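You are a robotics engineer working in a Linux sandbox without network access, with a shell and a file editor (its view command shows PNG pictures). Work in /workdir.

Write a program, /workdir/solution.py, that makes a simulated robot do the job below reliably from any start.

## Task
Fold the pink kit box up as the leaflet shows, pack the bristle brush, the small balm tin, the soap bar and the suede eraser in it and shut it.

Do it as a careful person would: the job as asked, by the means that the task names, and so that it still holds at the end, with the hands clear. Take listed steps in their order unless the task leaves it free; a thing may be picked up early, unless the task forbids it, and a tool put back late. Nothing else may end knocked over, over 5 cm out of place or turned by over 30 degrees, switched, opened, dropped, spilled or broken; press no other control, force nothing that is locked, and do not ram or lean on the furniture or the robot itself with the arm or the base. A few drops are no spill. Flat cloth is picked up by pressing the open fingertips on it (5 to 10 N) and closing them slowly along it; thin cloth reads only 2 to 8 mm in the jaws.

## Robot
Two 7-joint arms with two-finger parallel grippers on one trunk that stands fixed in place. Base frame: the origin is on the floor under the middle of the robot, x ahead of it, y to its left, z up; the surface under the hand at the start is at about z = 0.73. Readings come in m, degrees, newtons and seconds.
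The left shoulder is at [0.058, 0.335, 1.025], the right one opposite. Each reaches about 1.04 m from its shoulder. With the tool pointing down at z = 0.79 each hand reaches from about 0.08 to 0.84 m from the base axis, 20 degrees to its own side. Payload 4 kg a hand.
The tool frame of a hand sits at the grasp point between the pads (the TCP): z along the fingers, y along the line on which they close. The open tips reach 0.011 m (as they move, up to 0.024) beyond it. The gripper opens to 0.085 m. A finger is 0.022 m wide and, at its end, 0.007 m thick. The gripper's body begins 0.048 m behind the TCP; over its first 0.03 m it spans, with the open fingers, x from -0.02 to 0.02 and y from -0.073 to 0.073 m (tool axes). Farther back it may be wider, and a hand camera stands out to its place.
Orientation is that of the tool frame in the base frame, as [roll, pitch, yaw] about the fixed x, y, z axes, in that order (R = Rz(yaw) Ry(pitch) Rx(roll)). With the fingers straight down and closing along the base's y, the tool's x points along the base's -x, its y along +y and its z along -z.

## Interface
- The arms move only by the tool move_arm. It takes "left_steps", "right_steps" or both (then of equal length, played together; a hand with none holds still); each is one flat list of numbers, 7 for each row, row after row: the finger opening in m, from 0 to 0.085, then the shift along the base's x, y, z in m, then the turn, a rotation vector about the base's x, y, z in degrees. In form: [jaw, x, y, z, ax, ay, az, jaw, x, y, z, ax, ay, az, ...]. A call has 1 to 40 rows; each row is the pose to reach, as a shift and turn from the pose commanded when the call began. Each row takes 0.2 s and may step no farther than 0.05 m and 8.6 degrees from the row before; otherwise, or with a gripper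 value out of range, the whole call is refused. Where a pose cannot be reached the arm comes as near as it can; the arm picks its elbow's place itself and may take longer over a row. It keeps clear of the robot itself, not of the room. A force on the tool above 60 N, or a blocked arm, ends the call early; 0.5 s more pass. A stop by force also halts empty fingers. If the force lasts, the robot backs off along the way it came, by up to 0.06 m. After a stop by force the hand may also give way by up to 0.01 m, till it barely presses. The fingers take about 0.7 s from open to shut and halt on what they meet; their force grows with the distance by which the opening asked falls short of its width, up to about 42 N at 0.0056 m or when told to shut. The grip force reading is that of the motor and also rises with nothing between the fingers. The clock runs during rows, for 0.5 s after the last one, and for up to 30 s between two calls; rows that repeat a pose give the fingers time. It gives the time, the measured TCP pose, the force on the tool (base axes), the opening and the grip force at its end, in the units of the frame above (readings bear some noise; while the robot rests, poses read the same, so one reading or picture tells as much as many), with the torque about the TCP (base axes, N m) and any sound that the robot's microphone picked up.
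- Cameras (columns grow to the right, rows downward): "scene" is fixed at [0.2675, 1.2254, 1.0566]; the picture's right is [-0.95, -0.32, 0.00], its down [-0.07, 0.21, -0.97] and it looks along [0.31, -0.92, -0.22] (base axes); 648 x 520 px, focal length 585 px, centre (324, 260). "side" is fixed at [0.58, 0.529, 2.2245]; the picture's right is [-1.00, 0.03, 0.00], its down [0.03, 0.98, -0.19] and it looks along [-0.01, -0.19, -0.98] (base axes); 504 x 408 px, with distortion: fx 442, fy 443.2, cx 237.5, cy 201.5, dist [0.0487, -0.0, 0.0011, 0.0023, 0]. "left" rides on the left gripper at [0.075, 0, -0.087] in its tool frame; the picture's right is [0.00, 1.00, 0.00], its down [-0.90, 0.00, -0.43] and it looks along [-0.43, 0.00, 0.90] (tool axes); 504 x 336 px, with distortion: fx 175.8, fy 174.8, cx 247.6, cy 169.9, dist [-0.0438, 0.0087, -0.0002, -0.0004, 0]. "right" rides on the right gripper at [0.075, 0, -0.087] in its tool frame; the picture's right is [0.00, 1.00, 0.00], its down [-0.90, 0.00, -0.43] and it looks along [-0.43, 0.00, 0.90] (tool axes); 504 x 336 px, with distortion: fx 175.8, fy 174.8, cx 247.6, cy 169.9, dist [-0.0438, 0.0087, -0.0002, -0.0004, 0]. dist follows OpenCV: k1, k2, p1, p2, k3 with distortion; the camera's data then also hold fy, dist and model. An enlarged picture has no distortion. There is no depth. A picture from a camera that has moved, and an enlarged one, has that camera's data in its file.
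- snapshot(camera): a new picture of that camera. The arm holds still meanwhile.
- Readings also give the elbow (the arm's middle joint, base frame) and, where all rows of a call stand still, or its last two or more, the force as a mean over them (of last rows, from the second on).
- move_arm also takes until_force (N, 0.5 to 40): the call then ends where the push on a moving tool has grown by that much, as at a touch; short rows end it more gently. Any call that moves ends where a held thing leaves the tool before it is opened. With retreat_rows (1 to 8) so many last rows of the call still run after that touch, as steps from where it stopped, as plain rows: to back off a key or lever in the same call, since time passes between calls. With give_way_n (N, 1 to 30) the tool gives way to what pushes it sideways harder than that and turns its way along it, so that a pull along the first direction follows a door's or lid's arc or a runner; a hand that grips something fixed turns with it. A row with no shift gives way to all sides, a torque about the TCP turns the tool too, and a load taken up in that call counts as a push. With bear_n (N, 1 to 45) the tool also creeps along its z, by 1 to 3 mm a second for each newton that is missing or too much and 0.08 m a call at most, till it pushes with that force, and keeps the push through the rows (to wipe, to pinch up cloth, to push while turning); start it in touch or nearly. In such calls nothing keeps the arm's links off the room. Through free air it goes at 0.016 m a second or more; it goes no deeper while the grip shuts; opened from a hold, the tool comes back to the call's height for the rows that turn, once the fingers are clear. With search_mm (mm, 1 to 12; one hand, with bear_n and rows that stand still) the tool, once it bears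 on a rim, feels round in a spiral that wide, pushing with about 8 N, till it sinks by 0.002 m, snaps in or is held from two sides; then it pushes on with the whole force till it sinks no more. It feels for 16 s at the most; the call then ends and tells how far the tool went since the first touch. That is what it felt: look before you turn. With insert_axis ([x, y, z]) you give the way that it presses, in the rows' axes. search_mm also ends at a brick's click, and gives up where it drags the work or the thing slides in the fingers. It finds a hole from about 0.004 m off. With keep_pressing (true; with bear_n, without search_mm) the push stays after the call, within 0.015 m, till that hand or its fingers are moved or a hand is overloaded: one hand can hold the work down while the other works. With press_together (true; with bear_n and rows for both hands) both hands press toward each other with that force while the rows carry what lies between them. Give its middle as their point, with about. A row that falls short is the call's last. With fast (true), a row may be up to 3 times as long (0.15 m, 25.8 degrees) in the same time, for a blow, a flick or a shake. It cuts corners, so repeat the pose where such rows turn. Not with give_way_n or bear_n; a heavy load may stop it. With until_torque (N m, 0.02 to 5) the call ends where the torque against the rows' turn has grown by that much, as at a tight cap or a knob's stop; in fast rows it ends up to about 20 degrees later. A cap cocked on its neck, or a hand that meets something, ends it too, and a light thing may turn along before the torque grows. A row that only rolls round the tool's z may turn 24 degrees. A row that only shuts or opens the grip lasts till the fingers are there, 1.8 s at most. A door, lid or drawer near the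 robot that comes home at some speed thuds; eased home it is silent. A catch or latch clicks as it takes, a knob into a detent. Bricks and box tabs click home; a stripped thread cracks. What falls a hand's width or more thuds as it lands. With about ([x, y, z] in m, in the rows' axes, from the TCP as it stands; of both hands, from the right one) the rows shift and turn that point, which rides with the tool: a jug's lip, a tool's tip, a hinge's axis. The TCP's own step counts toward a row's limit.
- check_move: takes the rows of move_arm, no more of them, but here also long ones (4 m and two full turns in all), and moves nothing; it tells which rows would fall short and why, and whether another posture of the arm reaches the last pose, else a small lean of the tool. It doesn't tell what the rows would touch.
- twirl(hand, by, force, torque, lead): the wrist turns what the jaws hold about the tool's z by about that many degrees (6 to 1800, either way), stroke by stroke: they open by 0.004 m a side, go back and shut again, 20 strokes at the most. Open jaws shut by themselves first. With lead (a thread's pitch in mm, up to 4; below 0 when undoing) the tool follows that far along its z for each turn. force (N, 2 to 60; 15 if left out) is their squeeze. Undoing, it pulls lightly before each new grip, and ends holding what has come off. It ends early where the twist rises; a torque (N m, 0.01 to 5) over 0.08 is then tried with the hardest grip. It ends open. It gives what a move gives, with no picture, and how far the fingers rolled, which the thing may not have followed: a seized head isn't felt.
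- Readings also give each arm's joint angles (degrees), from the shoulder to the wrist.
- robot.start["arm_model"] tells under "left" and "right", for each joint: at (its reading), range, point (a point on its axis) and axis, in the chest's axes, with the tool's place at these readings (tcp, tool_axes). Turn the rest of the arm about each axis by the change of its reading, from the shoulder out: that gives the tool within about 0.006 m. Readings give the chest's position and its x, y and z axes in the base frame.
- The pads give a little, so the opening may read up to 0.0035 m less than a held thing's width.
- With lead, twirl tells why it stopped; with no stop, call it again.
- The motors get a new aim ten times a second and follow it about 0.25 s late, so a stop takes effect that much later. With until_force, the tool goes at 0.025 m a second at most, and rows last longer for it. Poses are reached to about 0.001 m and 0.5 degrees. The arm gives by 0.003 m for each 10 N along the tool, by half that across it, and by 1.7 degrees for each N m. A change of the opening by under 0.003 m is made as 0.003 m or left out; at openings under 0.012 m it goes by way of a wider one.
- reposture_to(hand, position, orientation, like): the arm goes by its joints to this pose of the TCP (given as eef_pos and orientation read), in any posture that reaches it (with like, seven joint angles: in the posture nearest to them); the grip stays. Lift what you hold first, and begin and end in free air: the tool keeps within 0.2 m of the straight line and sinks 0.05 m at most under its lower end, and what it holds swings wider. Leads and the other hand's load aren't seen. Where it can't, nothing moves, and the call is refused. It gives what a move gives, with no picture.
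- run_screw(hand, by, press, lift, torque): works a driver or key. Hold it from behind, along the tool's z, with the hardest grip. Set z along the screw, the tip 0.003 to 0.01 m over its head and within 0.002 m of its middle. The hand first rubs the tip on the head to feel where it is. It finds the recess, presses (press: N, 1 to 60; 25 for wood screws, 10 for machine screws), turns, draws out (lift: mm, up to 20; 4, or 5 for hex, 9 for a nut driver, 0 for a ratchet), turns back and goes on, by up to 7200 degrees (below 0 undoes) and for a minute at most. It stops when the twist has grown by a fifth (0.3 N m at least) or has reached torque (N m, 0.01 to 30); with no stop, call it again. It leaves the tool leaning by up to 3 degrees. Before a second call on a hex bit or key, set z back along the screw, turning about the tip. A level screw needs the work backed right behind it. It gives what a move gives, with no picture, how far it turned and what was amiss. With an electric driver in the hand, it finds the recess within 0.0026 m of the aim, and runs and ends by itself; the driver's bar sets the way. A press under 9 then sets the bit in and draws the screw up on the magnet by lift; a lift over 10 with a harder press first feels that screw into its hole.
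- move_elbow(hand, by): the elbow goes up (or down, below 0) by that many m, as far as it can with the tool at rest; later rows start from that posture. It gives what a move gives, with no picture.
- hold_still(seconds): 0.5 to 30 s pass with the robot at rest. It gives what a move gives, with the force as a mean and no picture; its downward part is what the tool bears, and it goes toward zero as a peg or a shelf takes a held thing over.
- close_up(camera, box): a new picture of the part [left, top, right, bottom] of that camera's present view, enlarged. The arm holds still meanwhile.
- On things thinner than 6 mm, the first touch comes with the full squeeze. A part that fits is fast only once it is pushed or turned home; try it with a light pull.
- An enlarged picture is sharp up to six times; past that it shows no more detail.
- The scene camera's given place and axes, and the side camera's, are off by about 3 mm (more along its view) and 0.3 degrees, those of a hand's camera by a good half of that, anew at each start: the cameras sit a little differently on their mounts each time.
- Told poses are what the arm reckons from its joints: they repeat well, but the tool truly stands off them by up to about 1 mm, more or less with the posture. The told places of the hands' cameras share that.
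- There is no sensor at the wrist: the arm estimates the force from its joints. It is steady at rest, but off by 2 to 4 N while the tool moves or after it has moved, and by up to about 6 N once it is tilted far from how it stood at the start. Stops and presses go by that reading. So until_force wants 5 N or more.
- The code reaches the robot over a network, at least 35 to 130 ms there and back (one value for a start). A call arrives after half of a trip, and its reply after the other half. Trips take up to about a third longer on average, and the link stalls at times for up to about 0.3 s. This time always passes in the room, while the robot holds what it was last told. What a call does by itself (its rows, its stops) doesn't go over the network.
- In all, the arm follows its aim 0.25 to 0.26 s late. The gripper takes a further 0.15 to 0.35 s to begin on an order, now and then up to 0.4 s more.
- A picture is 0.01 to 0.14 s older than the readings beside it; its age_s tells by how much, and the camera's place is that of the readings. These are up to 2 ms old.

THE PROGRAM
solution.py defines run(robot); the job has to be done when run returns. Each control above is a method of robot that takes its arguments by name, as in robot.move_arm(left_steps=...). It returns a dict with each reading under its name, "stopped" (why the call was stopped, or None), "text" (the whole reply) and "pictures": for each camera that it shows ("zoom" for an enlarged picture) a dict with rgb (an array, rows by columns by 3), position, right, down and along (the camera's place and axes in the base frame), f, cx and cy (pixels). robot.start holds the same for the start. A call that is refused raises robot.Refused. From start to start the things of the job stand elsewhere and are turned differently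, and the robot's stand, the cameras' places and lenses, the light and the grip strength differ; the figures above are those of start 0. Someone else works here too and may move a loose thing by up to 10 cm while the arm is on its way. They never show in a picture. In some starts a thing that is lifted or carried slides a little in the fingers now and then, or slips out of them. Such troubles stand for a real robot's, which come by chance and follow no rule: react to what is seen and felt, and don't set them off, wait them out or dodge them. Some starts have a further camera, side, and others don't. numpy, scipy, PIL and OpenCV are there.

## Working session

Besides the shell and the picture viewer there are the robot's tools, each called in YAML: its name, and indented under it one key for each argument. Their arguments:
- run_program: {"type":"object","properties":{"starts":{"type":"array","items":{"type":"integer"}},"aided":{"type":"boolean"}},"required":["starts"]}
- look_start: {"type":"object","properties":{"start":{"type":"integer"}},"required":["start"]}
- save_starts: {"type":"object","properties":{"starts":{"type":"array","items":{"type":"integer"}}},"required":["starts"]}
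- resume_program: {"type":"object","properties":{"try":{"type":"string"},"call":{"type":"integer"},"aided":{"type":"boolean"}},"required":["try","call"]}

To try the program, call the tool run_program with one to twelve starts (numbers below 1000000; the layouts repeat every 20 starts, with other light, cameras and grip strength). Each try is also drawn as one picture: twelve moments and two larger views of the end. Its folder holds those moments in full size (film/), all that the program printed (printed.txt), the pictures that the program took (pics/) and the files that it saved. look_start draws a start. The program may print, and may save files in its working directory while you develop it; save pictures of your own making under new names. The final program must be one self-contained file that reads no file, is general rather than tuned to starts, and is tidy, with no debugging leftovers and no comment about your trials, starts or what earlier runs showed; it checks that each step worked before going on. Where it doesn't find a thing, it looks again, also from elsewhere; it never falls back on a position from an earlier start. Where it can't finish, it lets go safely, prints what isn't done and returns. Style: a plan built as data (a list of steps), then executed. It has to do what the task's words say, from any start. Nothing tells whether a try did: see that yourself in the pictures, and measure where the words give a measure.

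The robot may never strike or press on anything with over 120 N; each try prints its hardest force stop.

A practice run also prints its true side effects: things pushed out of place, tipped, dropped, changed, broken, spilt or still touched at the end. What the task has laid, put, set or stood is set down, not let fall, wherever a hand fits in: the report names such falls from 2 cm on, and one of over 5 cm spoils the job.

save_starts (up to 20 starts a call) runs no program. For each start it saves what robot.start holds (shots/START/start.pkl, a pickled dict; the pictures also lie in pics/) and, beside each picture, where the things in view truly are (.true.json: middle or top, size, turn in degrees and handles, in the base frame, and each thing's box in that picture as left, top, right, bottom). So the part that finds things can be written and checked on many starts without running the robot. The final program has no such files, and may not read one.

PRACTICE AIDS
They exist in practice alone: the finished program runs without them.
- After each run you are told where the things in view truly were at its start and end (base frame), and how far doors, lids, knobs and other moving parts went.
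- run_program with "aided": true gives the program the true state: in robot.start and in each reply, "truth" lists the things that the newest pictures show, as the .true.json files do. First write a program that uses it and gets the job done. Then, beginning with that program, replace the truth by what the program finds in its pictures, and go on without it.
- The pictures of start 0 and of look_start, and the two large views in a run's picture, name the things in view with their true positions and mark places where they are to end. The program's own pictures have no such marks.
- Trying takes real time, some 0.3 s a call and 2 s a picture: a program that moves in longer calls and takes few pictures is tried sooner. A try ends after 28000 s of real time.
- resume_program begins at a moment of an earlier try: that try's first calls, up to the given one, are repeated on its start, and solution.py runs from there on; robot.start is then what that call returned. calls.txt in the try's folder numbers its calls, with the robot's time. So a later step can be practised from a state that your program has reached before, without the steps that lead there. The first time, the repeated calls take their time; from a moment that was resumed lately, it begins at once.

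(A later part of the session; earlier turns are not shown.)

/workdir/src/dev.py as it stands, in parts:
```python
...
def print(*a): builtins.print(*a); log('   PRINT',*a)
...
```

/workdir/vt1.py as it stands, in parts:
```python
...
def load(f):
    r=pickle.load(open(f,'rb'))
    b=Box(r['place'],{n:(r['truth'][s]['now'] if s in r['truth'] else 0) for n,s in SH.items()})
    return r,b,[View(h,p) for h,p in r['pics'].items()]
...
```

```bash
cd /workdir && python3 - <<'E'
import pickle,numpy as np,collections
keys,R,LINES=pickle.load(open('dry.pkl','rb'))
for k,lim in (('rj2sing',8),('rj1',95),('lj2sing',5),('rj6sing',0)):
    i=keys.index(k); print(k); n=0
    for a,pl,ws,M,_ in R:
        j=np.nonzero(M[:,i]<lim)[0]
        if len(j) and n<8: n+=1; print('  ',a,pl.round(3),ws[j[0]],ws[M[:,i].argmin()],ws[j[-1]],M[:,i].min().round())
E
```

```text
rj2sing
   (2, 1017, 1133, 105974, 1) [ 0.514  0.221 -6.44 ] lower_lid/hold_front:1095#3 lower_lid/hold_front:1095#7 lower_lid/hold_front:1095#11 7.0
   (0, 249, 12, 900226, 1) [ 0.498  0.235 -4.753] lower_lid/hold_front:1095#4 lower_lid/hold_front:1095#7 lower_lid/hold_front:1095#11 7.0
   (2, 1157, 1017, 449271, 1) [ 0.492  0.226 -3.433] lower_lid/hold_front:1095#5 lower_lid/hold_front:1095#8 lower_lid/hold_front:1095#12 7.0
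   (0, 1068, 1007, 302078, 1) [ 0.484  0.233 -4.781] lower_lid/hold_front:1095#1 lower_lid/hold_front:1095#8 lower_lid/hold_front:1095#14 5.0
   (2, 1150, 234, 763819, 1) [ 0.506  0.205 -0.825] /view_from_sides:609#0 /view_from_sides:609#35 /view_from_sides:609#36 -44.0
rj1
   (2, 1150, 234, 763819, 1) [ 0.506  0.205 -0.825] /view_from_sides:609#0 /view_from_sides:609#35 /view_from_sides:609#36 55.0
lj2sing
   (18, 1043, 1150, 248260, 1) [ 0.451  0.168 -8.141] press_home/view_from_sides:613#3 press_home/view_from_sides:613#3 press_home/view_from_sides:613#5 3.0
   (15, 1158, 1140, 113943, 1) [ 0.42   0.149 -5.949] draw_near/view_from_sides:613#3 press_home/view_from_sides:613#3 press_home/view_from_sides:613#9 1.0
   (1, 1109, 1153, 352612, 1) [ 0.435  0.149 -4.729] press_home/view_from_sides:613#3 press_home/view_from_sides:613#3 press_home/view_from_sides:613#7 4.0
   (18, 1139, 12, 889577, 1) [ 0.441  0.179 -8.104] press_home/view_from_sides:613#3 press_home/view_from_sides:613#3 press_home/view_from_sides:613#6 2.0
   (15, 1125, 1151, 779931, 1) [ 0.42   0.154 -5.319] draw_near/view_from_sides:613#3 press_home/view_from_sides:613#3 press_home/view_from_sides:613#8 2.0
   (1, 1156, 1028, 257947, 1) [ 0.417  0.152 -2.502] draw_near/view_from_sides:613#3 press_home/view_from_sides:613#4 press_home/view_from_sides:613#9 2.0
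   (18, 1094, 1158, 30169, 1) [ 0.446  0.178 -7.502] press_home/view_from_sides:613#3 press_home/view_from_sides:613#3 press_home/view_from_sides:613#5 3.0
   (18, 132, 3, 683959, 1) [ 0.446  0.178 -5.269] press_home/view_from_sides:613#3 press_home/view_from_sides:613#3 press_home/view_from_sides:613#5 3.0
rj6sing
   (6, 1017, 1083, 518117, 1) [0.474 0.063 0.704] raise_back/raise_back:881#8 raise_back/raise_back:882#0 raise_back/view_from_sides:609#0 -9.0
   (14, 13, 1074, 569593, 1) [0.442 0.096 5.248] raise_back/raise_back:881#9 raise_back/raise_back:882#0 raise_back/view_from_sides:609#0 -9.0
   (1, 1088, 13, 128777, 1) [ 0.454  0.156 -3.793] raise_back/raise_back:881#10 raise_back/raise_back:882#0 raise_back/let_go:583#1 -3.0
   (8, 1102, 1157, 404969, 1) [ 0.513  0.119 -1.646] raise_back/raise_back:882#0 raise_back/raise_back:882#0 raise_back/let_go:583#0 -0.0
   (18, 1043, 1150, 248260, 1) [ 0.451  0.168 -8.141] raise_back/raise_back:881#10 raise_back/raise_back:882#0 lower_lid/lower_lid:1113#2 -2.0
   (12, 1100, 1153, 868716, 1) [ 0.509  0.103 -2.107] raise_back/raise_back:881#10 raise_back/raise_back:882#0 raise_back/let_go:583#1 -2.0
   (5, 1139, 1129, 197864, 1) [0.467 0.103 4.46 ] raise_back/raise_back:881#9 raise_back/raise_back:882#0 raise_back/let_go:583#1 -5.0
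   (15, 1158, 1140, 113943, 1) [ 0.42   0.149 -5.949] raise_back/raise_back:881#9 raise_back/raise_back:882#0 lower_lid/lower_lid:1113#0 -7.0
```

run_program:
  starts: [314,302,34,21,26,29,35,25,32,27]
  aided: true

```text
start 314: the program ran to its end; ended at 239 s after 120 calls; force stops 0; side effects: none; picture: runs/117_start314/film.png
truly, at the start (base frame, m): pink kit box middle [0.458, 0.115, 0.731], turned -85.0 degrees; bristle brush middle [0.505, -0.21, 0.749], turned -90.0 degrees; pink kit box inside top [0.459, 0.116, 0.733], turned -85.0 degrees; small balm tin middle [0.43, -0.145, 0.748], turned -90.0 degrees; soap bar middle [0.425, -0.238, 0.748], turned -86.0 degrees; suede eraser middle [0.352, -0.18, 0.747], turned -95.0 degrees; goods board middle [0.43, -0.19, 0.734], turned -90.0 degrees; pink kit box back wall middle [0.559, 0.124, 0.731], turned to -0.0 degrees (shut 90.0, open 0.0); pink kit box right back ear middle [0.568, 0.008, 0.731], turned to 0.0 degrees (shut 90.0, open 0.0); pink kit box right side middle [0.467, 0.0, 0.731], turned to 0.0 degrees (shut 90.0, open 0.0); pink kit box lid middle [0.654, 0.132, 0.731], turned to 0.0 degrees (shut 90.0, open 0.0); pink kit box left back ear middle [0.548, 0.239, 0.731], turned to 0.0 degrees (shut 90.0, open 0.0); pink kit box right lid wing middle [0.666, 0.027, 0.731], turned to 0.0 degrees (shut 90.0, open 0.0); pink kit box left side middle [0.448, 0.231, 0.731], turned to 0.0 degrees (shut 90.0, open 0.0); pink kit box front wall middle [0.357, 0.107, 0.731], turned to -0.0 degrees (shut 90.0, open 0.0); pink kit box left lid wing middle [0.649, 0.237, 0.731], turned to 0.0 degrees (shut 90.0, open 0.0)
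truly, at the end (base frame, m): pink kit box middle [0.461, 0.116, 0.732], turned -85.0 degrees; bristle brush middle [0.505, -0.21, 0.749], turned -90.0 degrees; pink kit box inside top [0.462, 0.116, 0.733], turned -85.0 degrees; small balm tin middle [0.43, -0.145, 0.748], turned -90.0 degrees; soap bar middle [0.425, -0.238, 0.748], turned -86.0 degrees; suede eraser middle [0.352, -0.18, 0.747], turned -95.0 degrees; pink kit box right back ear middle [0.539, 0.058, 0.756], turned to 88.9 degrees (shut 90.0, open 0.0); pink kit box left back ear middle [0.529, 0.186, 0.756], turned to 88.3 degrees (shut 90.0, open 0.0); pink kit box left side middle [0.453, 0.207, 0.756], turned to 89.6 degrees (shut 90.0, open 0.0); pink kit box right side middle [0.468, 0.024, 0.756], turned to 89.6 degrees (shut 90.0, open 0.0); pink kit box wall top middle [0.387, 0.11, 0.781], turned to 86.9 degrees (shut 90.0, open 0.0); pink kit box left front ear middle [0.382, 0.172, 0.756], turned to 89.6 degrees (shut 90.0, open 0.0); pink kit box back wall middle [0.561, 0.124, 0.731], turned to -0.0 degrees (shut 90.0, open 0.0); pink kit box inner wall middle [0.391, 0.11, 0.757], turned to 92.3 degrees (shut 90.0, open 0.0); pink kit box front wall middle [0.384, 0.109, 0.756], turned to 89.4 degrees (shut 90.0, open 0.0); pink kit box right lid wing middle [0.669, 0.027, 0.732], turned to 0.0 degrees (shut 90.0, open 0.0)
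truly, parts that move: pink kit box back wall turns from 90 (shut) to 0 (open) degrees: -0 at the start, -0.9 to -0 on the way, -0 at the end; pink kit box right back ear turns from 90 (shut) to 0 (open) degrees: 0 at the start, -4.2 to 171.6 on the way, 88.9 at the end; pink kit box right side turns from 90 (shut) to 0 (open) degrees: 0 at the start, 0 to 137 on the way, 89.6 at the end; pink kit box lid turns from 90 (shut) to 0 (open) degrees: 0 at the start, 0 to 0 on the way, -0 at the end; pink kit box left back ear turns from 90 (shut) to 0 (open) degrees: 0 at the start, -4.7 to 172 on the way, 88.3 at the end; pink kit box right lid wing turns from 90 (shut) to 0 (open) degrees: 0 at the start, 0 to 0 on the way, 0 at the end; pink kit box left side turns from 90 (shut) to 0 (open) degrees: 0 at the start, 0 to 137.3 on the way, 89.6 at the end; pink kit box front wall turns from 90 (shut) to 0 (open) degrees: -0 at the start, -0.1 to 90.7 on the way, 89.4 at the end

start 302: the program ran to its end; ended at 237 s after 122 calls; force stops 0; side effects: none; picture: runs/117_start302/film.png
truly, at the start (base frame, m): pink kit box middle [0.504, 0.211, 0.731], turned -94.0 degrees; bristle brush middle [0.555, -0.11, 0.749], turned -90.0 degrees; pink kit box inside top [0.505, 0.211, 0.733], turned -94.0 degrees; small balm tin middle [0.48, -0.045, 0.748], turned -90.0 degrees; soap bar middle [0.475, -0.138, 0.748], turned -86.0 degrees; suede eraser middle [0.402, -0.08, 0.747], turned -95.0 degrees; pink kit box front wall middle [0.403, 0.218, 0.731], turned to -0.0 degrees (shut 90.0, open 0.0); pink kit box back wall middle [0.605, 0.204, 0.731], turned to -0.0 degrees (shut 90.0, open 0.0); pink kit box left side middle [0.512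, 0.327, 0.731], turned to 0.0 degrees (shut 90.0, open 0.0); pink kit box right side middle [0.495, 0.095, 0.731], turned to 0.0 degrees (shut 90.0, open 0.0); pink kit box wall top middle [0.375, 0.22, 0.731], turned to -0.0 degrees (shut 90.0, open 0.0); goods board middle [0.48, -0.09, 0.734], turned -90.0 degrees; pink kit box left front ear middle [0.41, 0.334, 0.731], turned to -0.0 degrees (shut 90.0, open 0.0); pink kit box inner wall middle [0.348, 0.222, 0.731], turned to 0.0 degrees (shut 90.0, open 0.0); pink kit box left back ear middle [0.613, 0.319, 0.731], turned to 0.0 degrees (shut 90.0, open 0.0); pink kit box right front ear middle [0.393, 0.103, 0.731], turned to -0.0 degrees (shut 90.0, open 0.0)
truly, at the end (base frame, m): pink kit box middle [0.509, 0.213, 0.732], turned -94.0 degrees; bristle brush middle [0.555, -0.11, 0.749], turned -90.0 degrees; pink kit box inside top [0.511, 0.213, 0.733], turned -94.0 degrees; small balm tin middle [0.48, -0.045, 0.748], turned -90.0 degrees; soap bar middle [0.475, -0.138, 0.748], turned -86.0 degrees; suede eraser middle [0.402, -0.08, 0.747], turned -95.0 degrees; pink kit box left back ear middle [0.587, 0.272, 0.756], turned to 89.1 degrees (shut 90.0, open 0.0); pink kit box right back ear middle [0.578, 0.144, 0.756], turned to 88.5 degrees (shut 90.0, open 0.0); pink kit box left side middle [0.516, 0.305, 0.756], turned to 89.1 degrees (shut 90.0, open 0.0); pink kit box right side middle [0.503, 0.122, 0.756], turned to 89.1 degrees (shut 90.0, open 0.0); pink kit box wall top middle [0.436, 0.219, 0.781], turned to 85.1 degrees (shut 90.0, open 0.0); pink kit box left front ear middle [0.44, 0.281, 0.756], turned to 89.6 degrees (shut 90.0, open 0.0); pink kit box back wall middle [0.61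, 0.206, 0.732], turned to -0.0 degrees (shut 90.0, open 0.0); pink kit box inner wall middle [0.44, 0.218, 0.757], turned to 94.0 degrees (shut 90.0, open 0.0); pink kit box front wall middle [0.433, 0.219, 0.756], turned to 89.4 degrees (shut 90.0, open 0.0); pink kit box left lid wing middle [0.717, 0.305, 0.732], turned to 0.1 degrees (shut 90.0, open 0.0)
truly, parts that move: pink kit box front wall turns from 90 (shut) to 0 (open) degrees: -0 at the start, -0.1 to 90.7 on the way, 89.4 at the end; pink kit box back wall turns from 90 (shut) to 0 (open) degrees: -0 at the start, -0.6 to 0.1 on the way, -0 at the end; pink kit box left side turns from 90 (shut) to 0 (open) degrees: 0 at the start, 0 to 136.1 on the way, 89.1 at the end; pink kit box right side turns from 90 (shut) to 0 (open) degrees: 0 at the start, 0 to 138.1 on the way, 89.1 at the end; pink kit box wall top turns from 90 (shut) to 0 (open) degrees: -0 at the start, -0 to 86.4 on the way, 85.1 at the end; pink kit box left front ear turns from 90 (shut) to 0 (open) degrees: -0 at the start, -2.8 to 171.9 on the way, 89.6 at the end; pink kit box inner wall turns from 90 (shut) to 0 (open) degrees: 0 at the start, 0 to 134.8 on the way, 94 at the end; pink kit box left back ear turns from 90 (shut) to 0 (open) degrees: 0 at the start, -2.8 to 171.9 on the way, 89.1 at the end

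start 34: the program ran to its end; ended at 225 s after 119 calls; force stops 0; side effects: none; picture: runs/117_start34/film.png
truly, at the start (base frame, m): pink kit box middle [0.458, 0.115, 0.731], turned -85.0 degrees; bristle brush middle [0.505, -0.21, 0.749], turned -90.0 degrees; pink kit box inside top [0.459, 0.115, 0.733], turned -85.0 degrees; small balm tin middle [0.43, -0.145, 0.748], turned -90.0 degrees; soap bar middle [0.425, -0.238, 0.748], turned -86.0 degrees; suede eraser middle [0.352, -0.18, 0.747], turned -95.0 degrees; goods board middle [0.43, -0.19, 0.734], turned -90.0 degrees; pink kit box back wall middle [0.559, 0.124, 0.731], turned to -0.0 degrees (shut 90.0, open 0.0); pink kit box right back ear middle [0.568, 0.008, 0.731], turned to 0.0 degrees (shut 90.0, open 0.0); pink kit box right side middle [0.467, -0.001, 0.731], turned to 0.0 degrees (shut 90.0, open 0.0); pink kit box lid middle [0.654, 0.131, 0.731], turned to 0.0 degrees (shut 90.0, open 0.0); pink kit box right lid wing middle [0.666, 0.026, 0.731], turned to 0.0 degrees (shut 90.0, open 0.0); pink kit box left back ear middle [0.548, 0.239, 0.731], turned to 0.0 degrees (shut 90.0, open 0.0); pink kit box left side middle [0.448, 0.231, 0.731], turned to 0.0 degrees (shut 90.0, open 0.0); pink kit box front wall middle [0.357, 0.107, 0.731], turned to -0.0 degrees (shut 90.0, open 0.0); pink kit box right front ear middle [0.365, -0.009, 0.731], turned to -0.0 degrees (shut 90.0, open 0.0)
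truly, at the end (base frame, m): pink kit box middle [0.46, 0.115, 0.732], turned -86.0 degrees; bristle brush middle [0.505, -0.21, 0.749], turned -90.0 degrees; pink kit box inside top [0.462, 0.115, 0.733], turned -86.0 degrees; small balm tin middle [0.43, -0.145, 0.748], turned -90.0 degrees; soap bar middle [0.425, -0.238, 0.748], turned -86.0 degrees; suede eraser middle [0.352, -0.18, 0.747], turned -95.0 degrees; pink kit box left back ear middle [0.529, 0.185, 0.756], turned to 88.8 degrees (shut 90.0, open 0.0); pink kit box right back ear middle [0.539, 0.057, 0.756], turned to 88.7 degrees (shut 90.0, open 0.0); pink kit box left side middle [0.453, 0.207, 0.756], turned to 89.1 degrees (shut 90.0, open 0.0); pink kit box right side middle [0.467, 0.024, 0.756], turned to 89.1 degrees (shut 90.0, open 0.0); pink kit box wall top middle [0.387, 0.11, 0.781], turned to 85.8 degrees (shut 90.0, open 0.0); pink kit box left front ear middle [0.382, 0.172, 0.756], turned to 89.6 degrees (shut 90.0, open 0.0); pink kit box back wall middle [0.561, 0.123, 0.732], turned to -0.0 degrees (shut 90.0, open 0.0); pink kit box inner wall middle [0.391, 0.11, 0.757], turned to 93.4 degrees (shut 90.0, open 0.0); pink kit box front wall middle [0.384, 0.109, 0.756], turned to 89.4 degrees (shut 90.0, open 0.0); pink kit box left lid wing middle [0.652, 0.236, 0.732], turned to 0.0 degrees (shut 90.0, open 0.0)
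truly, parts that move: pink kit box back wall turns from 90 (shut) to 0 (open) degrees: -0 at the start, -0.7 to -0 on the way, -0 at the end; pink kit box right back ear turns from 90 (shut) to 0 (open) degrees: 0 at the start, -4 to 171.7 on the way, 88.7 at the end; pink kit box right side turns from 90 (shut) to 0 (open) degrees: 0 at the start, 0 to 136.8 on the way, 89.1 at the end; pink kit box lid turns from 90 (shut) to 0 (open) degrees: 0 at the start, 0 to 0 on the way, -0 at the end; pink kit box right lid wing turns from 90 (shut) to 0 (open) degrees: 0 at the start, 0 to 0 on the way, 0 at the end; pink kit box left back ear turns from 90 (shut) to 0 (open) degrees: 0 at the start, -4.8 to 171.9 on the way, 88.8 at the end; pink kit box left side turns from 90 (shut) to 0 (open) degrees: 0 at the start, 0 to 137.3 on the way, 89.1 at the end; pink kit box front wall turns from 90 (shut) to 0 (open) degrees: -0 at the start, -0.1 to 90.7 on the way, 89.4 at the end

start 21: the program ran to its end; ended at 228 s after 120 calls; force stops 0; side effects: none; picture: runs/117_start21/film.png
truly, at the start (base frame, m): pink kit box middle [0.435, 0.155, 0.731], turned -90.0 degrees; bristle brush middle [0.505, -0.16, 0.749], turned -90.0 degrees; pink kit box inside top [0.437, 0.155, 0.733], turned -90.0 degrees; small balm tin middle [0.43, -0.095, 0.748], turned -90.0 degrees; soap bar middle [0.425, -0.188, 0.748], turned -86.0 degrees; suede eraser middle [0.352, -0.13, 0.747], turned -95.0 degrees; goods board middle [0.43, -0.14, 0.734], turned -90.0 degrees; pink kit box back wall middle [0.537, 0.155, 0.731], turned to -0.0 degrees (shut 90.0, open 0.0); pink kit box front wall middle [0.334, 0.155, 0.731], turned to -0.0 degrees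 (shut 90.0, open 0.0); pink kit box right side middle [0.435, 0.039, 0.731], turned to 0.0 degrees (shut 90.0, open 0.0); pink kit box left side middle [0.435, 0.271, 0.731], turned to 0.0 degrees (shut 90.0, open 0.0); pink kit box wall top middle [0.306, 0.155, 0.731], turned to -0.0 degrees (shut 90.0, open 0.0); pink kit box right back ear middle [0.536, 0.039, 0.731], turned to 0.0 degrees (shut 90.0, open 0.0); pink kit box right front ear middle [0.333, 0.039, 0.731], turned to -0.0 degrees (shut 90.0, open 0.0); pink kit box inner wall middle [0.279, 0.155, 0.731], turned to 0.0 degrees (shut 90.0, open 0.0); pink kit box left back ear middle [0.536, 0.271, 0.731], turned to 0.0 degrees (shut 90.0, open 0.0)
truly, at the end (base frame, m): pink kit box middle [0.437, 0.156, 0.731], turned -90.0 degrees; bristle brush middle [0.505, -0.16, 0.749], turned -90.0 degrees; pink kit box inside top [0.439, 0.156, 0.733], turned -90.0 degrees; small balm tin middle [0.43, -0.095, 0.748], turned -90.0 degrees; soap bar middle [0.425, -0.188, 0.748], turned -86.0 degrees; suede eraser middle [0.352, -0.13, 0.747], turned -95.0 degrees; pink kit box left back ear middle [0.512, 0.221, 0.756], turned to 86.9 degrees (shut 90.0, open 0.0); pink kit box right back ear middle [0.511, 0.092, 0.756], turned to 89.9 degrees (shut 90.0, open 0.0); pink kit box left side middle [0.437, 0.248, 0.756], turned to 89.1 degrees (shut 90.0, open 0.0); pink kit box right side middle [0.438, 0.064, 0.756], turned to 89.1 degrees (shut 90.0, open 0.0); pink kit box wall top middle [0.364, 0.156, 0.781], turned to 86.0 degrees (shut 90.0, open 0.0); pink kit box left front ear middle [0.363, 0.218, 0.756], turned to 89.6 degrees (shut 90.0, open 0.0); pink kit box back wall middle [0.538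, 0.157, 0.731], turned to -0.0 degrees (shut 90.0, open 0.0); pink kit box inner wall middle [0.367, 0.156, 0.757], turned to 93.1 degrees (shut 90.0, open 0.0); pink kit box front wall middle [0.36, 0.156, 0.756], turned to 89.4 degrees (shut 90.0, open 0.0); pink kit box left lid wing middle [0.637, 0.263, 0.732], turned to 0.0 degrees (shut 90.0, open 0.0)
truly, parts that move: pink kit box back wall turns from 90 (shut) to 0 (open) degrees: -0 at the start, -0.9 to -0 on the way, -0 at the end; pink kit box front wall turns from 90 (shut) to 0 (open) degrees: -0 at the start, -0.1 to 90.7 on the way, 89.4 at the end; pink kit box right side turns from 90 (shut) to 0 (open) degrees: 0 at the start, 0 to 137.1 on the way, 89.1 at the end; pink kit box left side turns from 90 (shut) to 0 (open) degrees: 0 at the start, 0 to 137 on the way, 89.1 at the end; pink kit box wall top turns from 90 (shut) to 0 (open) degrees: -0 at the start, -0 to 87.4 on the way, 86 at the end; pink kit box right back ear turns from 90 (shut) to 0 (open) degrees: 0 at the start, -4.7 to 172 on the way, 89.9 at the end; pink kit box right front ear turns from 90 (shut) to 0 (open) degrees: -0 at the start, -4.7 to 171.8 on the way, 89.6 at the end; pink kit box inner wall turns from 90 (shut) to 0 (open) degrees: 0 at the start, 0 to 138.6 on the way, 93.1 at the end

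start 26: the program ran to its end; ended at 231 s after 121 calls; force stops 0; side effects: none; picture: runs/117_start26/film.png
truly, at the start (base frame, m): pink kit box middle [0.485, 0.055, 0.731], turned -90.0 degrees; bristle brush middle [0.555, -0.26, 0.749], turned -90.0 degrees; pink kit box inside top [0.487, 0.055, 0.733], turned -90.0 degrees; small balm tin middle [0.48, -0.195, 0.748], turned -90.0 degrees; soap bar middle [0.475, -0.288, 0.748], turned -86.0 degrees; suede eraser middle [0.402, -0.23, 0.747], turned -95.0 degrees; goods board middle [0.48, -0.24, 0.734], turned -90.0 degrees; pink kit box back wall middle [0.587, 0.055, 0.731], turned to -0.0 degrees (shut 90.0, open 0.0); pink kit box left back ear middle [0.586, 0.171, 0.731], turned to 0.0 degrees (shut 90.0, open 0.0); pink kit box left side middle [0.485, 0.171, 0.731], turned to 0.0 degrees (shut 90.0, open 0.0); pink kit box lid middle [0.683, 0.055, 0.731], turned to 0.0 degrees (shut 90.0, open 0.0); pink kit box front wall middle [0.384, 0.055, 0.731], turned to -0.0 degrees (shut 90.0, open 0.0); pink kit box right back ear middle [0.586, -0.061, 0.731], turned to 0.0 degrees (shut 90.0, open 0.0); pink kit box right side middle [0.485, -0.061, 0.731], turned to 0.0 degrees (shut 90.0, open 0.0); pink kit box left lid wing middle [0.686, 0.161, 0.731], turned to 0.0 degrees (shut 90.0, open 0.0); pink kit box left front ear middle [0.383, 0.171, 0.731], turned to -0.0 degrees (shut 90.0, open 0.0)
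truly, at the end (base frame, m): pink kit box middle [0.488, 0.053, 0.732], turned -90.0 degrees; bristle brush middle [0.555, -0.26, 0.749], turned -90.0 degrees; pink kit box inside top [0.489, 0.053, 0.733], turned -90.0 degrees; small balm tin middle [0.48, -0.195, 0.748], turned -90.0 degrees; soap bar middle [0.475, -0.288, 0.748], turned -86.0 degrees; suede eraser middle [0.402, -0.23, 0.747], turned -95.0 degrees; pink kit box left back ear middle [0.562, 0.117, 0.756], turned to 88.1 degrees (shut 90.0, open 0.0); pink kit box right back ear middle [0.561, -0.012, 0.756], turned to 88.6 degrees (shut 90.0, open 0.0); pink kit box left side middle [0.488, 0.145, 0.756], turned to 89.1 degrees (shut 90.0, open 0.0); pink kit box right side middle [0.487, -0.039, 0.756], turned to 89.1 degrees (shut 90.0, open 0.0); pink kit box wall top middle [0.414, 0.053, 0.781], turned to 85.0 degrees (shut 90.0, open 0.0); pink kit box left front ear middle [0.414, 0.116, 0.756], turned to 89.6 degrees (shut 90.0, open 0.0); pink kit box right front ear middle [0.414, -0.01, 0.756], turned to 89.6 degrees (shut 90.0, open 0.0); pink kit box back wall middle [0.589, 0.053, 0.732], turned to -0.0 degrees (shut 90.0, open 0.0); pink kit box inner wall middle [0.418, 0.053, 0.757], turned to 94.1 degrees (shut 90.0, open 0.0); pink kit box front wall middle [0.411, 0.053, 0.756], turned to 89.4 degrees (shut 90.0, open 0.0)
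truly, parts that move: pink kit box back wall turns from 90 (shut) to 0 (open) degrees: -0 at the start, -0.2 to -0 on the way, -0 at the end; pink kit box left back ear turns from 90 (shut) to 0 (open) degrees: 0 at the start, -1.6 to 171.4 on the way, 88.1 at the end; pink kit box left side turns from 90 (shut) to 0 (open) degrees: 0 at the start, 0 to 135.3 on the way, 89.1 at the end; pink kit box lid turns from 90 (shut) to 0 (open) degrees: 0 at the start, 0 to 0 on the way, -0 at the end; pink kit box front wall turns from 90 (shut) to 0 (open) degrees: -0 at the start, -0.1 to 90.7 on the way, 89.4 at the end; pink kit box right back ear turns from 90 (shut) to 0 (open) degrees: 0 at the start, -4.5 to 171.8 on the way, 88.6 at the end; pink kit box right side turns from 90 (shut) to 0 (open) degrees: 0 at the start, 0 to 137.1 on the way, 89.1 at the end; pink kit box left lid wing turns from 90 (shut) to 0 (open) degrees: 0 at the start, 0 to 0 on the way, 0 at the end

start 29: the program ran to its end; ended at 244 s after 126 calls; force stops 0; side effects: none; picture: runs/117_start29/film.png
truly, at the start (base frame, m): pink kit box middle [0.561, 0.262, 0.731], turned -92.0 degrees; bristle brush middle [0.605, -0.06, 0.749], turned -90.0 degrees; pink kit box inside top [0.563, 0.262, 0.733], turned -92.0 degrees; small balm tin middle [0.53, 0.005, 0.748], turned -90.0 degrees; soap bar middle [0.525, -0.088, 0.748], turned -86.0 degrees; suede eraser middle [0.452, -0.03, 0.747], turned -95.0 degrees; pink kit box left side middle [0.565, 0.378, 0.731], turned to 0.0 degrees (shut 90.0, open 0.0); pink kit box front wall middle [0.46, 0.266, 0.731], turned to -0.0 degrees (shut 90.0, open 0.0); pink kit box back wall middle [0.663,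 0.259, 0.731], turned to -0.0 degrees (shut 90.0, open 0.0); pink kit box wall top middle [0.432, 0.267, 0.731], turned to -0.0 degrees (shut 90.0, open 0.0); pink kit box left front ear middle [0.463, 0.382, 0.731], turned to -0.0 degrees (shut 90.0, open 0.0); pink kit box left back ear middle [0.666, 0.375, 0.731], turned to 0.0 degrees (shut 90.0, open 0.0); pink kit box right side middle [0.557, 0.146, 0.731], turned to 0.0 degrees (shut 90.0, open 0.0); pink kit box inner wall middle [0.405, 0.268, 0.731], turned to 0.0 degrees (shut 90.0, open 0.0); pink kit box right front ear middle [0.455, 0.15, 0.731], turned to -0.0 degrees (shut 90.0, open 0.0); pink kit box right back ear middle [0.658, 0.143, 0.731], turned to 0.0 degrees (shut 90.0, open 0.0)
truly, at the end (base frame, m): pink kit box middle [0.564, 0.261, 0.732], turned -92.0 degrees; bristle brush middle [0.605, -0.06, 0.749], turned -90.0 degrees; pink kit box inside top [0.566, 0.261, 0.733], turned -92.0 degrees; small balm tin middle [0.53, 0.005, 0.748], turned -90.0 degrees; soap bar middle [0.525, -0.088, 0.748], turned -86.0 degrees; suede eraser middle [0.452, -0.03, 0.747], turned -95.0 degrees; pink kit box left back ear middle [0.641, 0.322, 0.756], turned to 88.3 degrees (shut 90.0, open 0.0); pink kit box right back ear middle [0.635, 0.194, 0.756], turned to 88.7 degrees (shut 90.0, open 0.0); pink kit box left side middle [0.568, 0.353, 0.756], turned to 89.2 degrees (shut 90.0, open 0.0); pink kit box right side middle [0.56, 0.169, 0.756], turned to 89.2 degrees (shut 90.0, open 0.0); pink kit box wall top middle [0.491, 0.264, 0.781], turned to 86.8 degrees (shut 90.0, open 0.0); pink kit box left front ear middle [0.493, 0.327, 0.756], turned to 89.6 degrees (shut 90.0, open 0.0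); pink kit box back wall middle [0.665, 0.257, 0.732], turned to -0.0 degrees (shut 90.0, open 0.0); pink kit box inner wall middle [0.495, 0.264, 0.757], turned to 92.3 degrees (shut 90.0, open 0.0); pink kit box front wall middle [0.487, 0.264, 0.756], turned to 89.4 degrees (shut 90.0, open 0.0); pink kit box right lid wing middle [0.76, 0.147, 0.732], turned to 0.0 degrees (shut 90.0, open 0.0)
truly, parts that move: pink kit box left side turns from 90 (shut) to 0 (open) degrees: 0 at the start, 0 to 136.2 on the way, 89.2 at the end; pink kit box front wall turns from 90 (shut) to 0 (open) degrees: -0 at the start, -0.1 to 90.7 on the way, 89.4 at the end; pink kit box back wall turns from 90 (shut) to 0 (open) degrees: -0 at the start, -0.6 to -0 on the way, -0 at the end; pink kit box wall top turns from 90 (shut) to 0 (open) degrees: -0 at the start, -0 to 88.3 on the way, 86.8 at the end; pink kit box left front ear turns from 90 (shut) to 0 (open) degrees: -0 at the start, -2.9 to 171.6 on the way, 89.6 at the end; pink kit box left back ear turns from 90 (shut) to 0 (open) degrees: 0 at the start, -2.9 to 171.5 on the way, 88.3 at the end; pink kit box right side turns from 90 (shut) to 0 (open) degrees: 0 at the start, 0 to 137.5 on the way, 89.2 at the end; pink kit box inner wall turns from 90 (shut) to 0 (open) degrees: 0 at the start, 0 to 137.3 on the way, 92.3 at the end

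start 35: the program ran to its end; ended at 230 s after 117 calls; force stops 0; side effects: none; picture: runs/117_start35/film.png
truly, at the start (base frame, m): pink kit box middle [0.439, 0.159, 0.731], turned -92.0 degrees; bristle brush middle [0.505, -0.16, 0.749], turned -90.0 degrees; pink kit box inside top [0.441, 0.159, 0.733], turned -92.0 degrees; small balm tin middle [0.43, -0.095, 0.748], turned -90.0 degrees; soap bar middle [0.425, -0.188, 0.748], turned -86.0 degrees; suede eraser middle [0.352, -0.13, 0.747], turned -95.0 degrees; pink kit box left back ear middle [0.543, 0.272, 0.731], turned to 0.0 degrees (shut 90.0, open 0.0); pink kit box left side middle [0.443, 0.275, 0.731], turned to 0.0 degrees (shut 90.0, open 0.0); pink kit box back wall middle [0.54, 0.156, 0.731], turned to -0.0 degrees (shut 90.0, open 0.0); pink kit box left lid wing middle [0.642, 0.259, 0.731], turned to 0.0 degrees (shut 90.0, open 0.0); pink kit box lid middle [0.636, 0.153, 0.731], turned to 0.0 degrees (shut 90.0, open 0.0); pink kit box left front ear middle [0.34, 0.279, 0.731], turned to -0.0 degrees (shut 90.0, open 0.0); pink kit box front wall middle [0.338, 0.163, 0.731], turned to -0.0 degrees (shut 90.0, open 0.0); pink kit box right back ear middle [0.536, 0.04, 0.731], turned to 0.0 degrees (shut 90.0, open 0.0); pink kit box right side middle [0.435, 0.043, 0.731], turned to 0.0 degrees (shut 90.0, open 0.0); goods board middle [0.43, -0.14, 0.734], turned -90.0 degrees
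truly, at the end (base frame, m): pink kit box middle [0.44, 0.159, 0.732], turned -93.0 degrees; bristle brush middle [0.505, -0.16, 0.749], turned -90.0 degrees; pink kit box inside top [0.442, 0.159, 0.733], turned -93.0 degrees; small balm tin middle [0.43, -0.095, 0.748], turned -90.0 degrees; soap bar middle [0.425, -0.188, 0.748], turned -86.0 degrees; suede eraser middle [0.352, -0.13, 0.747], turned -95.0 degrees; pink kit box right back ear middle [0.51, 0.091, 0.756], turned to 88.7 degrees (shut 90.0, open 0.0); pink kit box left back ear middle [0.517, 0.22, 0.756], turned to 88.9 degrees (shut 90.0, open 0.0); pink kit box left side middle [0.445, 0.251, 0.756], turned to 89.1 degrees (shut 90.0, open 0.0); pink kit box right side middle [0.435, 0.068, 0.756], turned to 89.1 degrees (shut 90.0, open 0.0); pink kit box wall top middle [0.366, 0.163, 0.781], turned to 85.2 degrees (shut 90.0, open 0.0); pink kit box left front ear middle [0.37, 0.226, 0.756], turned to 89.6 degrees (shut 90.0, open 0.0); pink kit box right front ear middle [0.363, 0.101, 0.756], turned to 89.6 degrees (shut 90.0, open 0.0); pink kit box back wall middle [0.541, 0.154, 0.732], turned to -0.0 degrees (shut 90.0, open 0.0); pink kit box inner wall middle [0.37, 0.163, 0.757], turned to 93.9 degrees (shut 90.0, open 0.0); pink kit box front wall middle [0.363, 0.163, 0.756], turned to 89.4 degrees (shut 90.0, open 0.0)
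truly, parts that move: pink kit box left back ear turns from 90 (shut) to 0 (open) degrees: 0 at the start, -4.5 to 171.7 on the way, 88.9 at the end; pink kit box left side turns from 90 (shut) to 0 (open) degrees: 0 at the start, 0 to 137.1 on the way, 89.1 at the end; pink kit box back wall turns from 90 (shut) to 0 (open) degrees: -0 at the start, -0.7 to -0 on the way, -0 at the end; pink kit box left lid wing turns from 90 (shut) to 0 (open) degrees: 0 at the start, 0 to 0 on the way, 0 at the end; pink kit box lid turns from 90 (shut) to 0 (open) degrees: 0 at the start, 0 to 0 on the way, -0 at the end; pink kit box left front ear turns from 90 (shut) to 0 (open) degrees: -0 at the start, -4.5 to 172 on the way, 89.6 at the end; pink kit box front wall turns from 90 (shut) to 0 (open) degrees: -0 at the start, -0.1 to 90.7 on the way, 89.4 at the end; pink kit box right back ear turns from 90 (shut) to 0 (open) degrees: 0 at the start, -4.2 to 171.8 on the way, 88.7 at the end

start 25: the program ran to its end; ended at 224 s after 119 calls; force stops 0; side effects: none; picture: runs/117_start25/film.png
truly, at the start (base frame, m): pink kit box middle [0.464, 0.113, 0.731], turned -89.0 degrees; bristle brush middle [0.505, -0.21, 0.749], turned -90.0 degrees; pink kit box inside top [0.466, 0.113, 0.733], turned -89.0 degrees; small balm tin middle [0.43, -0.145, 0.748], turned -90.0 degrees; soap bar middle [0.425, -0.238, 0.748], turned -86.0 degrees; suede eraser middle [0.352, -0.18, 0.747], turned -95.0 degrees; pink kit box left side middle [0.462, 0.229, 0.731], turned to 0.0 degrees (shut 90.0, open 0.0); pink kit box left back ear middle [0.563, 0.23, 0.731], turned to 0.0 degrees (shut 90.0, open 0.0); pink kit box back wall middle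 [0.565, 0.114, 0.731], turned to -0.0 degrees (shut 90.0, open 0.0); goods board middle [0.43, -0.19, 0.734], turned -90.0 degrees; pink kit box left front ear middle [0.36, 0.227, 0.731], turned to -0.0 degrees (shut 90.0, open 0.0); pink kit box left lid wing middle [0.663, 0.222, 0.731], turned to 0.0 degrees (shut 90.0, open 0.0); pink kit box front wall middle [0.363, 0.111, 0.731], turned to -0.0 degrees (shut 90.0, open 0.0); pink kit box lid middle [0.661, 0.116, 0.731], turned to 0.0 degrees (shut 90.0, open 0.0); pink kit box wall top middle [0.335, 0.11, 0.731], turned to -0.0 degrees (shut 90.0, open 0.0); pink kit box right side middle [0.466, -0.004, 0.731], turned to 0.0 degrees (shut 90.0, open 0.0)
truly, at the end (base frame, m): pink kit box middle [0.465, 0.111, 0.731], turned -89.0 degrees; bristle brush middle [0.505, -0.21, 0.749], turned -90.0 degrees; pink kit box inside top [0.467, 0.111, 0.733], turned -89.0 degrees; small balm tin middle [0.43, -0.145, 0.748], turned -90.0 degrees; soap bar middle [0.425, -0.238, 0.748], turned -86.0 degrees; suede eraser middle [0.352, -0.18, 0.747], turned -95.0 degrees; pink kit box left back ear middle [0.538, 0.177, 0.756], turned to 88.6 degrees (shut 90.0, open 0.0); pink kit box right back ear middle [0.54, 0.049, 0.756], turned to 88.9 degrees (shut 90.0, open 0.0); pink kit box left side middle [0.463, 0.203, 0.756], turned to 89.2 degrees (shut 90.0, open 0.0); pink kit box right side middle [0.467, 0.02, 0.756], turned to 89.2 degrees (shut 90.0, open 0.0); pink kit box wall top middle [0.392, 0.11, 0.781], turned to 87.9 degrees (shut 90.0, open 0.0); pink kit box left front ear middle [0.391, 0.172, 0.756], turned to 89.6 degrees (shut 90.0, open 0.0); pink kit box right front ear middle [0.393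, 0.047, 0.756], turned to 89.6 degrees (shut 90.0, open 0.0); pink kit box back wall middle [0.567, 0.114, 0.731], turned to -0.0 degrees (shut 90.0, open 0.0); pink kit box inner wall middle [0.396, 0.11, 0.757], turned to 91.3 degrees (shut 90.0, open 0.0); pink kit box front wall middle [0.388, 0.11, 0.756], turned to 89.4 degrees (shut 90.0, open 0.0)
truly, parts that move: pink kit box left side turns from 90 (shut) to 0 (open) degrees: 0 at the start, 0 to 137.6 on the way, 89.2 at the end; pink kit box left back ear turns from 90 (shut) to 0 (open) degrees: 0 at the start, -5.4 to 172 on the way, 88.6 at the end; pink kit box back wall turns from 90 (shut) to 0 (open) degrees: -0 at the start, -0.8 to 0.1 on the way, -0 at the end; pink kit box left front ear turns from 90 (shut) to 0 (open) degrees: -0 at the start, -5.4 to 171.9 on the way, 89.6 at the end; pink kit box left lid wing turns from 90 (shut) to 0 (open) degrees: 0 at the start, 0 to 0 on the way, 0 at the end; pink kit box front wall turns from 90 (shut) to 0 (open) degrees: -0 at the start, -0.1 to 90.7 on the way, 89.4 at the end; pink kit box lid turns from 90 (shut) to 0 (open) degrees: 0 at the start, 0 to 0 on the way, -0 at the end; pink kit box wall top turns from 90 (shut) to 0 (open) degrees: -0 at the start, -0 to 89.4 on the way, 87.9 at the end

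start 32: the program ran to its end; ended at 232 s after 119 calls; force stops 0; side effects: none; picture: runs/117_start32/film.png
truly, at the start (base frame, m): pink kit box middle [0.498, 0.112, 0.731], turned -93.0 degrees; bristle brush middle [0.555, -0.21, 0.749], turned -90.0 degrees; pink kit box inside top [0.499, 0.112, 0.733], turned -93.0 degrees; small balm tin middle [0.48, -0.145, 0.748], turned -90.0 degrees; soap bar middle [0.475, -0.238, 0.748], turned -86.0 degrees; suede eraser middle [0.402, -0.18, 0.747], turned -95.0 degrees; pink kit box left side middle [0.504, 0.228, 0.731], turned to 0.0 degrees (shut 90.0, open 0.0); goods board middle [0.48, -0.19, 0.734], turned -90.0 degrees; pink kit box left back ear middle [0.605, 0.222, 0.731], turned to 0.0 degrees (shut 90.0, open 0.0); pink kit box left front ear middle [0.402, 0.233, 0.731], turned to -0.0 degrees (shut 90.0, open 0.0); pink kit box back wall middle [0.599, 0.106, 0.731], turned to -0.0 degrees (shut 90.0, open 0.0); pink kit box front wall middle [0.397, 0.117, 0.731], turned to -0.0 degrees (shut 90.0, open 0.0); pink kit box wall top middle [0.369, 0.119, 0.731], turned to -0.0 degrees (shut 90.0, open 0.0); pink kit box inner wall middle [0.341, 0.12, 0.731], turned to 0.0 degrees (shut 90.0, open 0.0); pink kit box left lid wing middle [0.703, 0.207, 0.731], turned to 0.0 degrees (shut 90.0, open 0.0); pink kit box right side middle [0.492, -0.004, 0.731], turned to 0.0 degrees (shut 90.0, open 0.0)
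truly, at the end (base frame, m): pink kit box middle [0.5, 0.113, 0.732], turned -93.0 degrees; bristle brush middle [0.555, -0.21, 0.749], turned -90.0 degrees; pink kit box inside top [0.502, 0.112, 0.733], turned -93.0 degrees; small balm tin middle [0.48, -0.145, 0.748], turned -90.0 degrees; soap bar middle [0.475, -0.238, 0.748], turned -86.0 degrees; suede eraser middle [0.402, -0.18, 0.747], turned -95.0 degrees; pink kit box left back ear middle [0.579, 0.173, 0.756], turned to 86.1 degrees (shut 90.0, open 0.0); pink kit box right back ear middle [0.571, 0.044, 0.756], turned to 86.1 degrees (shut 90.0, open 0.0); pink kit box left side middle [0.505, 0.204, 0.756], turned to 89.1 degrees (shut 90.0, open 0.0); pink kit box right side middle [0.495, 0.021, 0.756], turned to 89.1 degrees (shut 90.0, open 0.0); pink kit box wall top middle [0.427, 0.117, 0.781], turned to 84.9 degrees (shut 90.0, open 0.0); pink kit box left front ear middle [0.43, 0.179, 0.756], turned to 89.6 degrees (shut 90.0, open 0.0); pink kit box right front ear middle [0.423, 0.054, 0.756], turned to 89.6 degrees (shut 90.0, open 0.0); pink kit box back wall middle [0.601, 0.107, 0.732], turned to -0.0 degrees (shut 90.0, open 0.0); pink kit box inner wall middle [0.43, 0.116, 0.757], turned to 94.2 degrees (shut 90.0, open 0.0); pink kit box front wall middle [0.423, 0.117, 0.756], turned to 89.4 degrees (shut 90.0, open 0.0)
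truly, parts that move: pink kit box left side turns from 90 (shut) to 0 (open) degrees: 0 at the start, 0 to 136.8 on the way, 89.1 at the end; pink kit box left back ear turns from 90 (shut) to 0 (open) degrees: 0 at the start, -3.9 to 171.8 on the way, 86.1 at the end; pink kit box left front ear turns from 90 (shut) to 0 (open) degrees: -0 at the start, -3.9 to 172 on the way, 89.6 at the end; pink kit box back wall turns from 90 (shut) to 0 (open) degrees: -0 at the start, -0.4 to -0 on the way, -0 at the end; pink kit box front wall turns from 90 (shut) to 0 (open) degrees: -0 at the start, -0.1 to 90.7 on the way, 89.4 at the end; pink kit box wall top turns from 90 (shut) to 0 (open) degrees: -0 at the start, -0 to 86.3 on the way, 84.9 at the end; pink kit box inner wall turns from 90 (shut) to 0 (open) degrees: 0 at the start, 0 to 134.8 on the way, 94.2 at the end; pink kit box left lid wing turns from 90 (shut) to 0 (open) degrees: 0 at the start, 0 to 0 on the way, 0 at the end

start 27: the program ran to its end; ended at 240 s after 121 calls; force stops 0; side effects: none; picture: runs/117_start27/film.png
truly, at the start (base frame, m): pink kit box middle [0.567, 0.167, 0.731], turned -91.0 degrees; bristle brush middle [0.605, -0.16, 0.749], turned -90.0 degrees; pink kit box inside top [0.569, 0.167, 0.733], turned -91.0 degrees; small balm tin middle [0.53, -0.095, 0.748], turned -90.0 degrees; soap bar middle [0.525, -0.188, 0.748], turned -86.0 degrees; suede eraser middle [0.452, -0.13, 0.747], turned -95.0 degrees; pink kit box front wall middle [0.466, 0.169, 0.731], turned to -0.0 degrees (shut 90.0, open 0.0); pink kit box wall top middle [0.438, 0.169, 0.731], turned to -0.0 degrees (shut 90.0, open 0.0); pink kit box inner wall middle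 [0.411, 0.169, 0.731], turned to 0.0 degrees (shut 90.0, open 0.0); pink kit box right side middle [0.566, 0.051, 0.731], turned to 0.0 degrees (shut 90.0, open 0.0); pink kit box right front ear middle [0.463, 0.053, 0.731], turned to -0.0 degrees (shut 90.0, open 0.0); pink kit box left side middle [0.569, 0.284, 0.731], turned to 0.0 degrees (shut 90.0, open 0.0); pink kit box left front ear middle [0.466, 0.285, 0.731], turned to -0.0 degrees (shut 90.0, open 0.0); pink kit box back wall middle [0.669, 0.166, 0.731], turned to -0.0 degrees (shut 90.0, open 0.0); pink kit box right back ear middle [0.667, 0.05, 0.731], turned to 0.0 degrees (shut 90.0, open 0.0); pink kit box left back ear middle [0.67, 0.282, 0.731], turned to 0.0 degrees (shut 90.0, open 0.0)
truly, at the end (base frame, m): pink kit box middle [0.57, 0.168, 0.732], turned -91.0 degrees; bristle brush middle [0.605, -0.16, 0.749], turned -90.0 degrees; pink kit box inside top [0.571, 0.168, 0.733], turned -91.0 degrees; small balm tin middle [0.53, -0.095, 0.748], turned -90.0 degrees; soap bar middle [0.525, -0.188, 0.748], turned -86.0 degrees; suede eraser middle [0.452, -0.13, 0.747], turned -95.0 degrees; pink kit box left back ear middle [0.645, 0.231, 0.756], turned to 88.8 degrees (shut 90.0, open 0.0); pink kit box right back ear middle [0.642, 0.102, 0.756], turned to 89.0 degrees (shut 90.0, open 0.0); pink kit box left side middle [0.571, 0.26, 0.756], turned to 89.0 degrees (shut 90.0, open 0.0); pink kit box right side middle [0.568, 0.076, 0.756], turned to 89.0 degrees (shut 90.0, open 0.0); pink kit box wall top middle [0.496, 0.169, 0.781], turned to 83.7 degrees (shut 90.0, open 0.0); pink kit box left front ear middle [0.497, 0.232, 0.757], turned to 89.6 degrees (shut 90.0, open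 0.0); pink kit box back wall middle [0.671, 0.166, 0.732], turned to -0.0 degrees (shut 90.0, open 0.0); pink kit box inner wall middle [0.5, 0.169, 0.757], turned to 95.4 degrees (shut 90.0, open 0.0); pink kit box front wall middle [0.493, 0.169, 0.756], turned to 89.4 degrees (shut 90.0, open 0.0); pink kit box left lid wing middle [0.772, 0.271, 0.732], turned to 0.0 degrees (shut 90.0, open 0.0)
truly, parts that move: pink kit box front wall turns from 90 (shut) to 0 (open) degrees: -0 at the start, -0.1 to 90.8 on the way, 89.4 at the end; pink kit box wall top turns from 90 (shut) to 0 (open) degrees: -0 at the start, -0 to 84.8 on the way, 83.7 at the end; pink kit box inner wall turns from 90 (shut) to 0 (open) degrees: 0 at the start, 0 to 135.7 on the way, 95.4 at the end; pink kit box right side turns from 90 (shut) to 0 (open) degrees: 0 at the start, 0 to 137 on the way, 89 at the end; pink kit box right front ear turns from 90 (shut) to 0 (open) degrees: -0 at the start, -4.3 to 172 on the way, 89.6 at the end; pink kit box left side turns from 90 (shut) to 0 (open) degrees: 0 at the start, 0 to 136.9 on the way, 89 at the end; pink kit box left front ear turns from 90 (shut) to 0 (open) degrees: -0 at the start, -4.2 to 171.9 on the way, 89.6 at the end; pink kit box back wall turns from 90 (shut) to 0 (open) degrees: -0 at the start, -0.9 to -0 on the way, -0 at the end
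```

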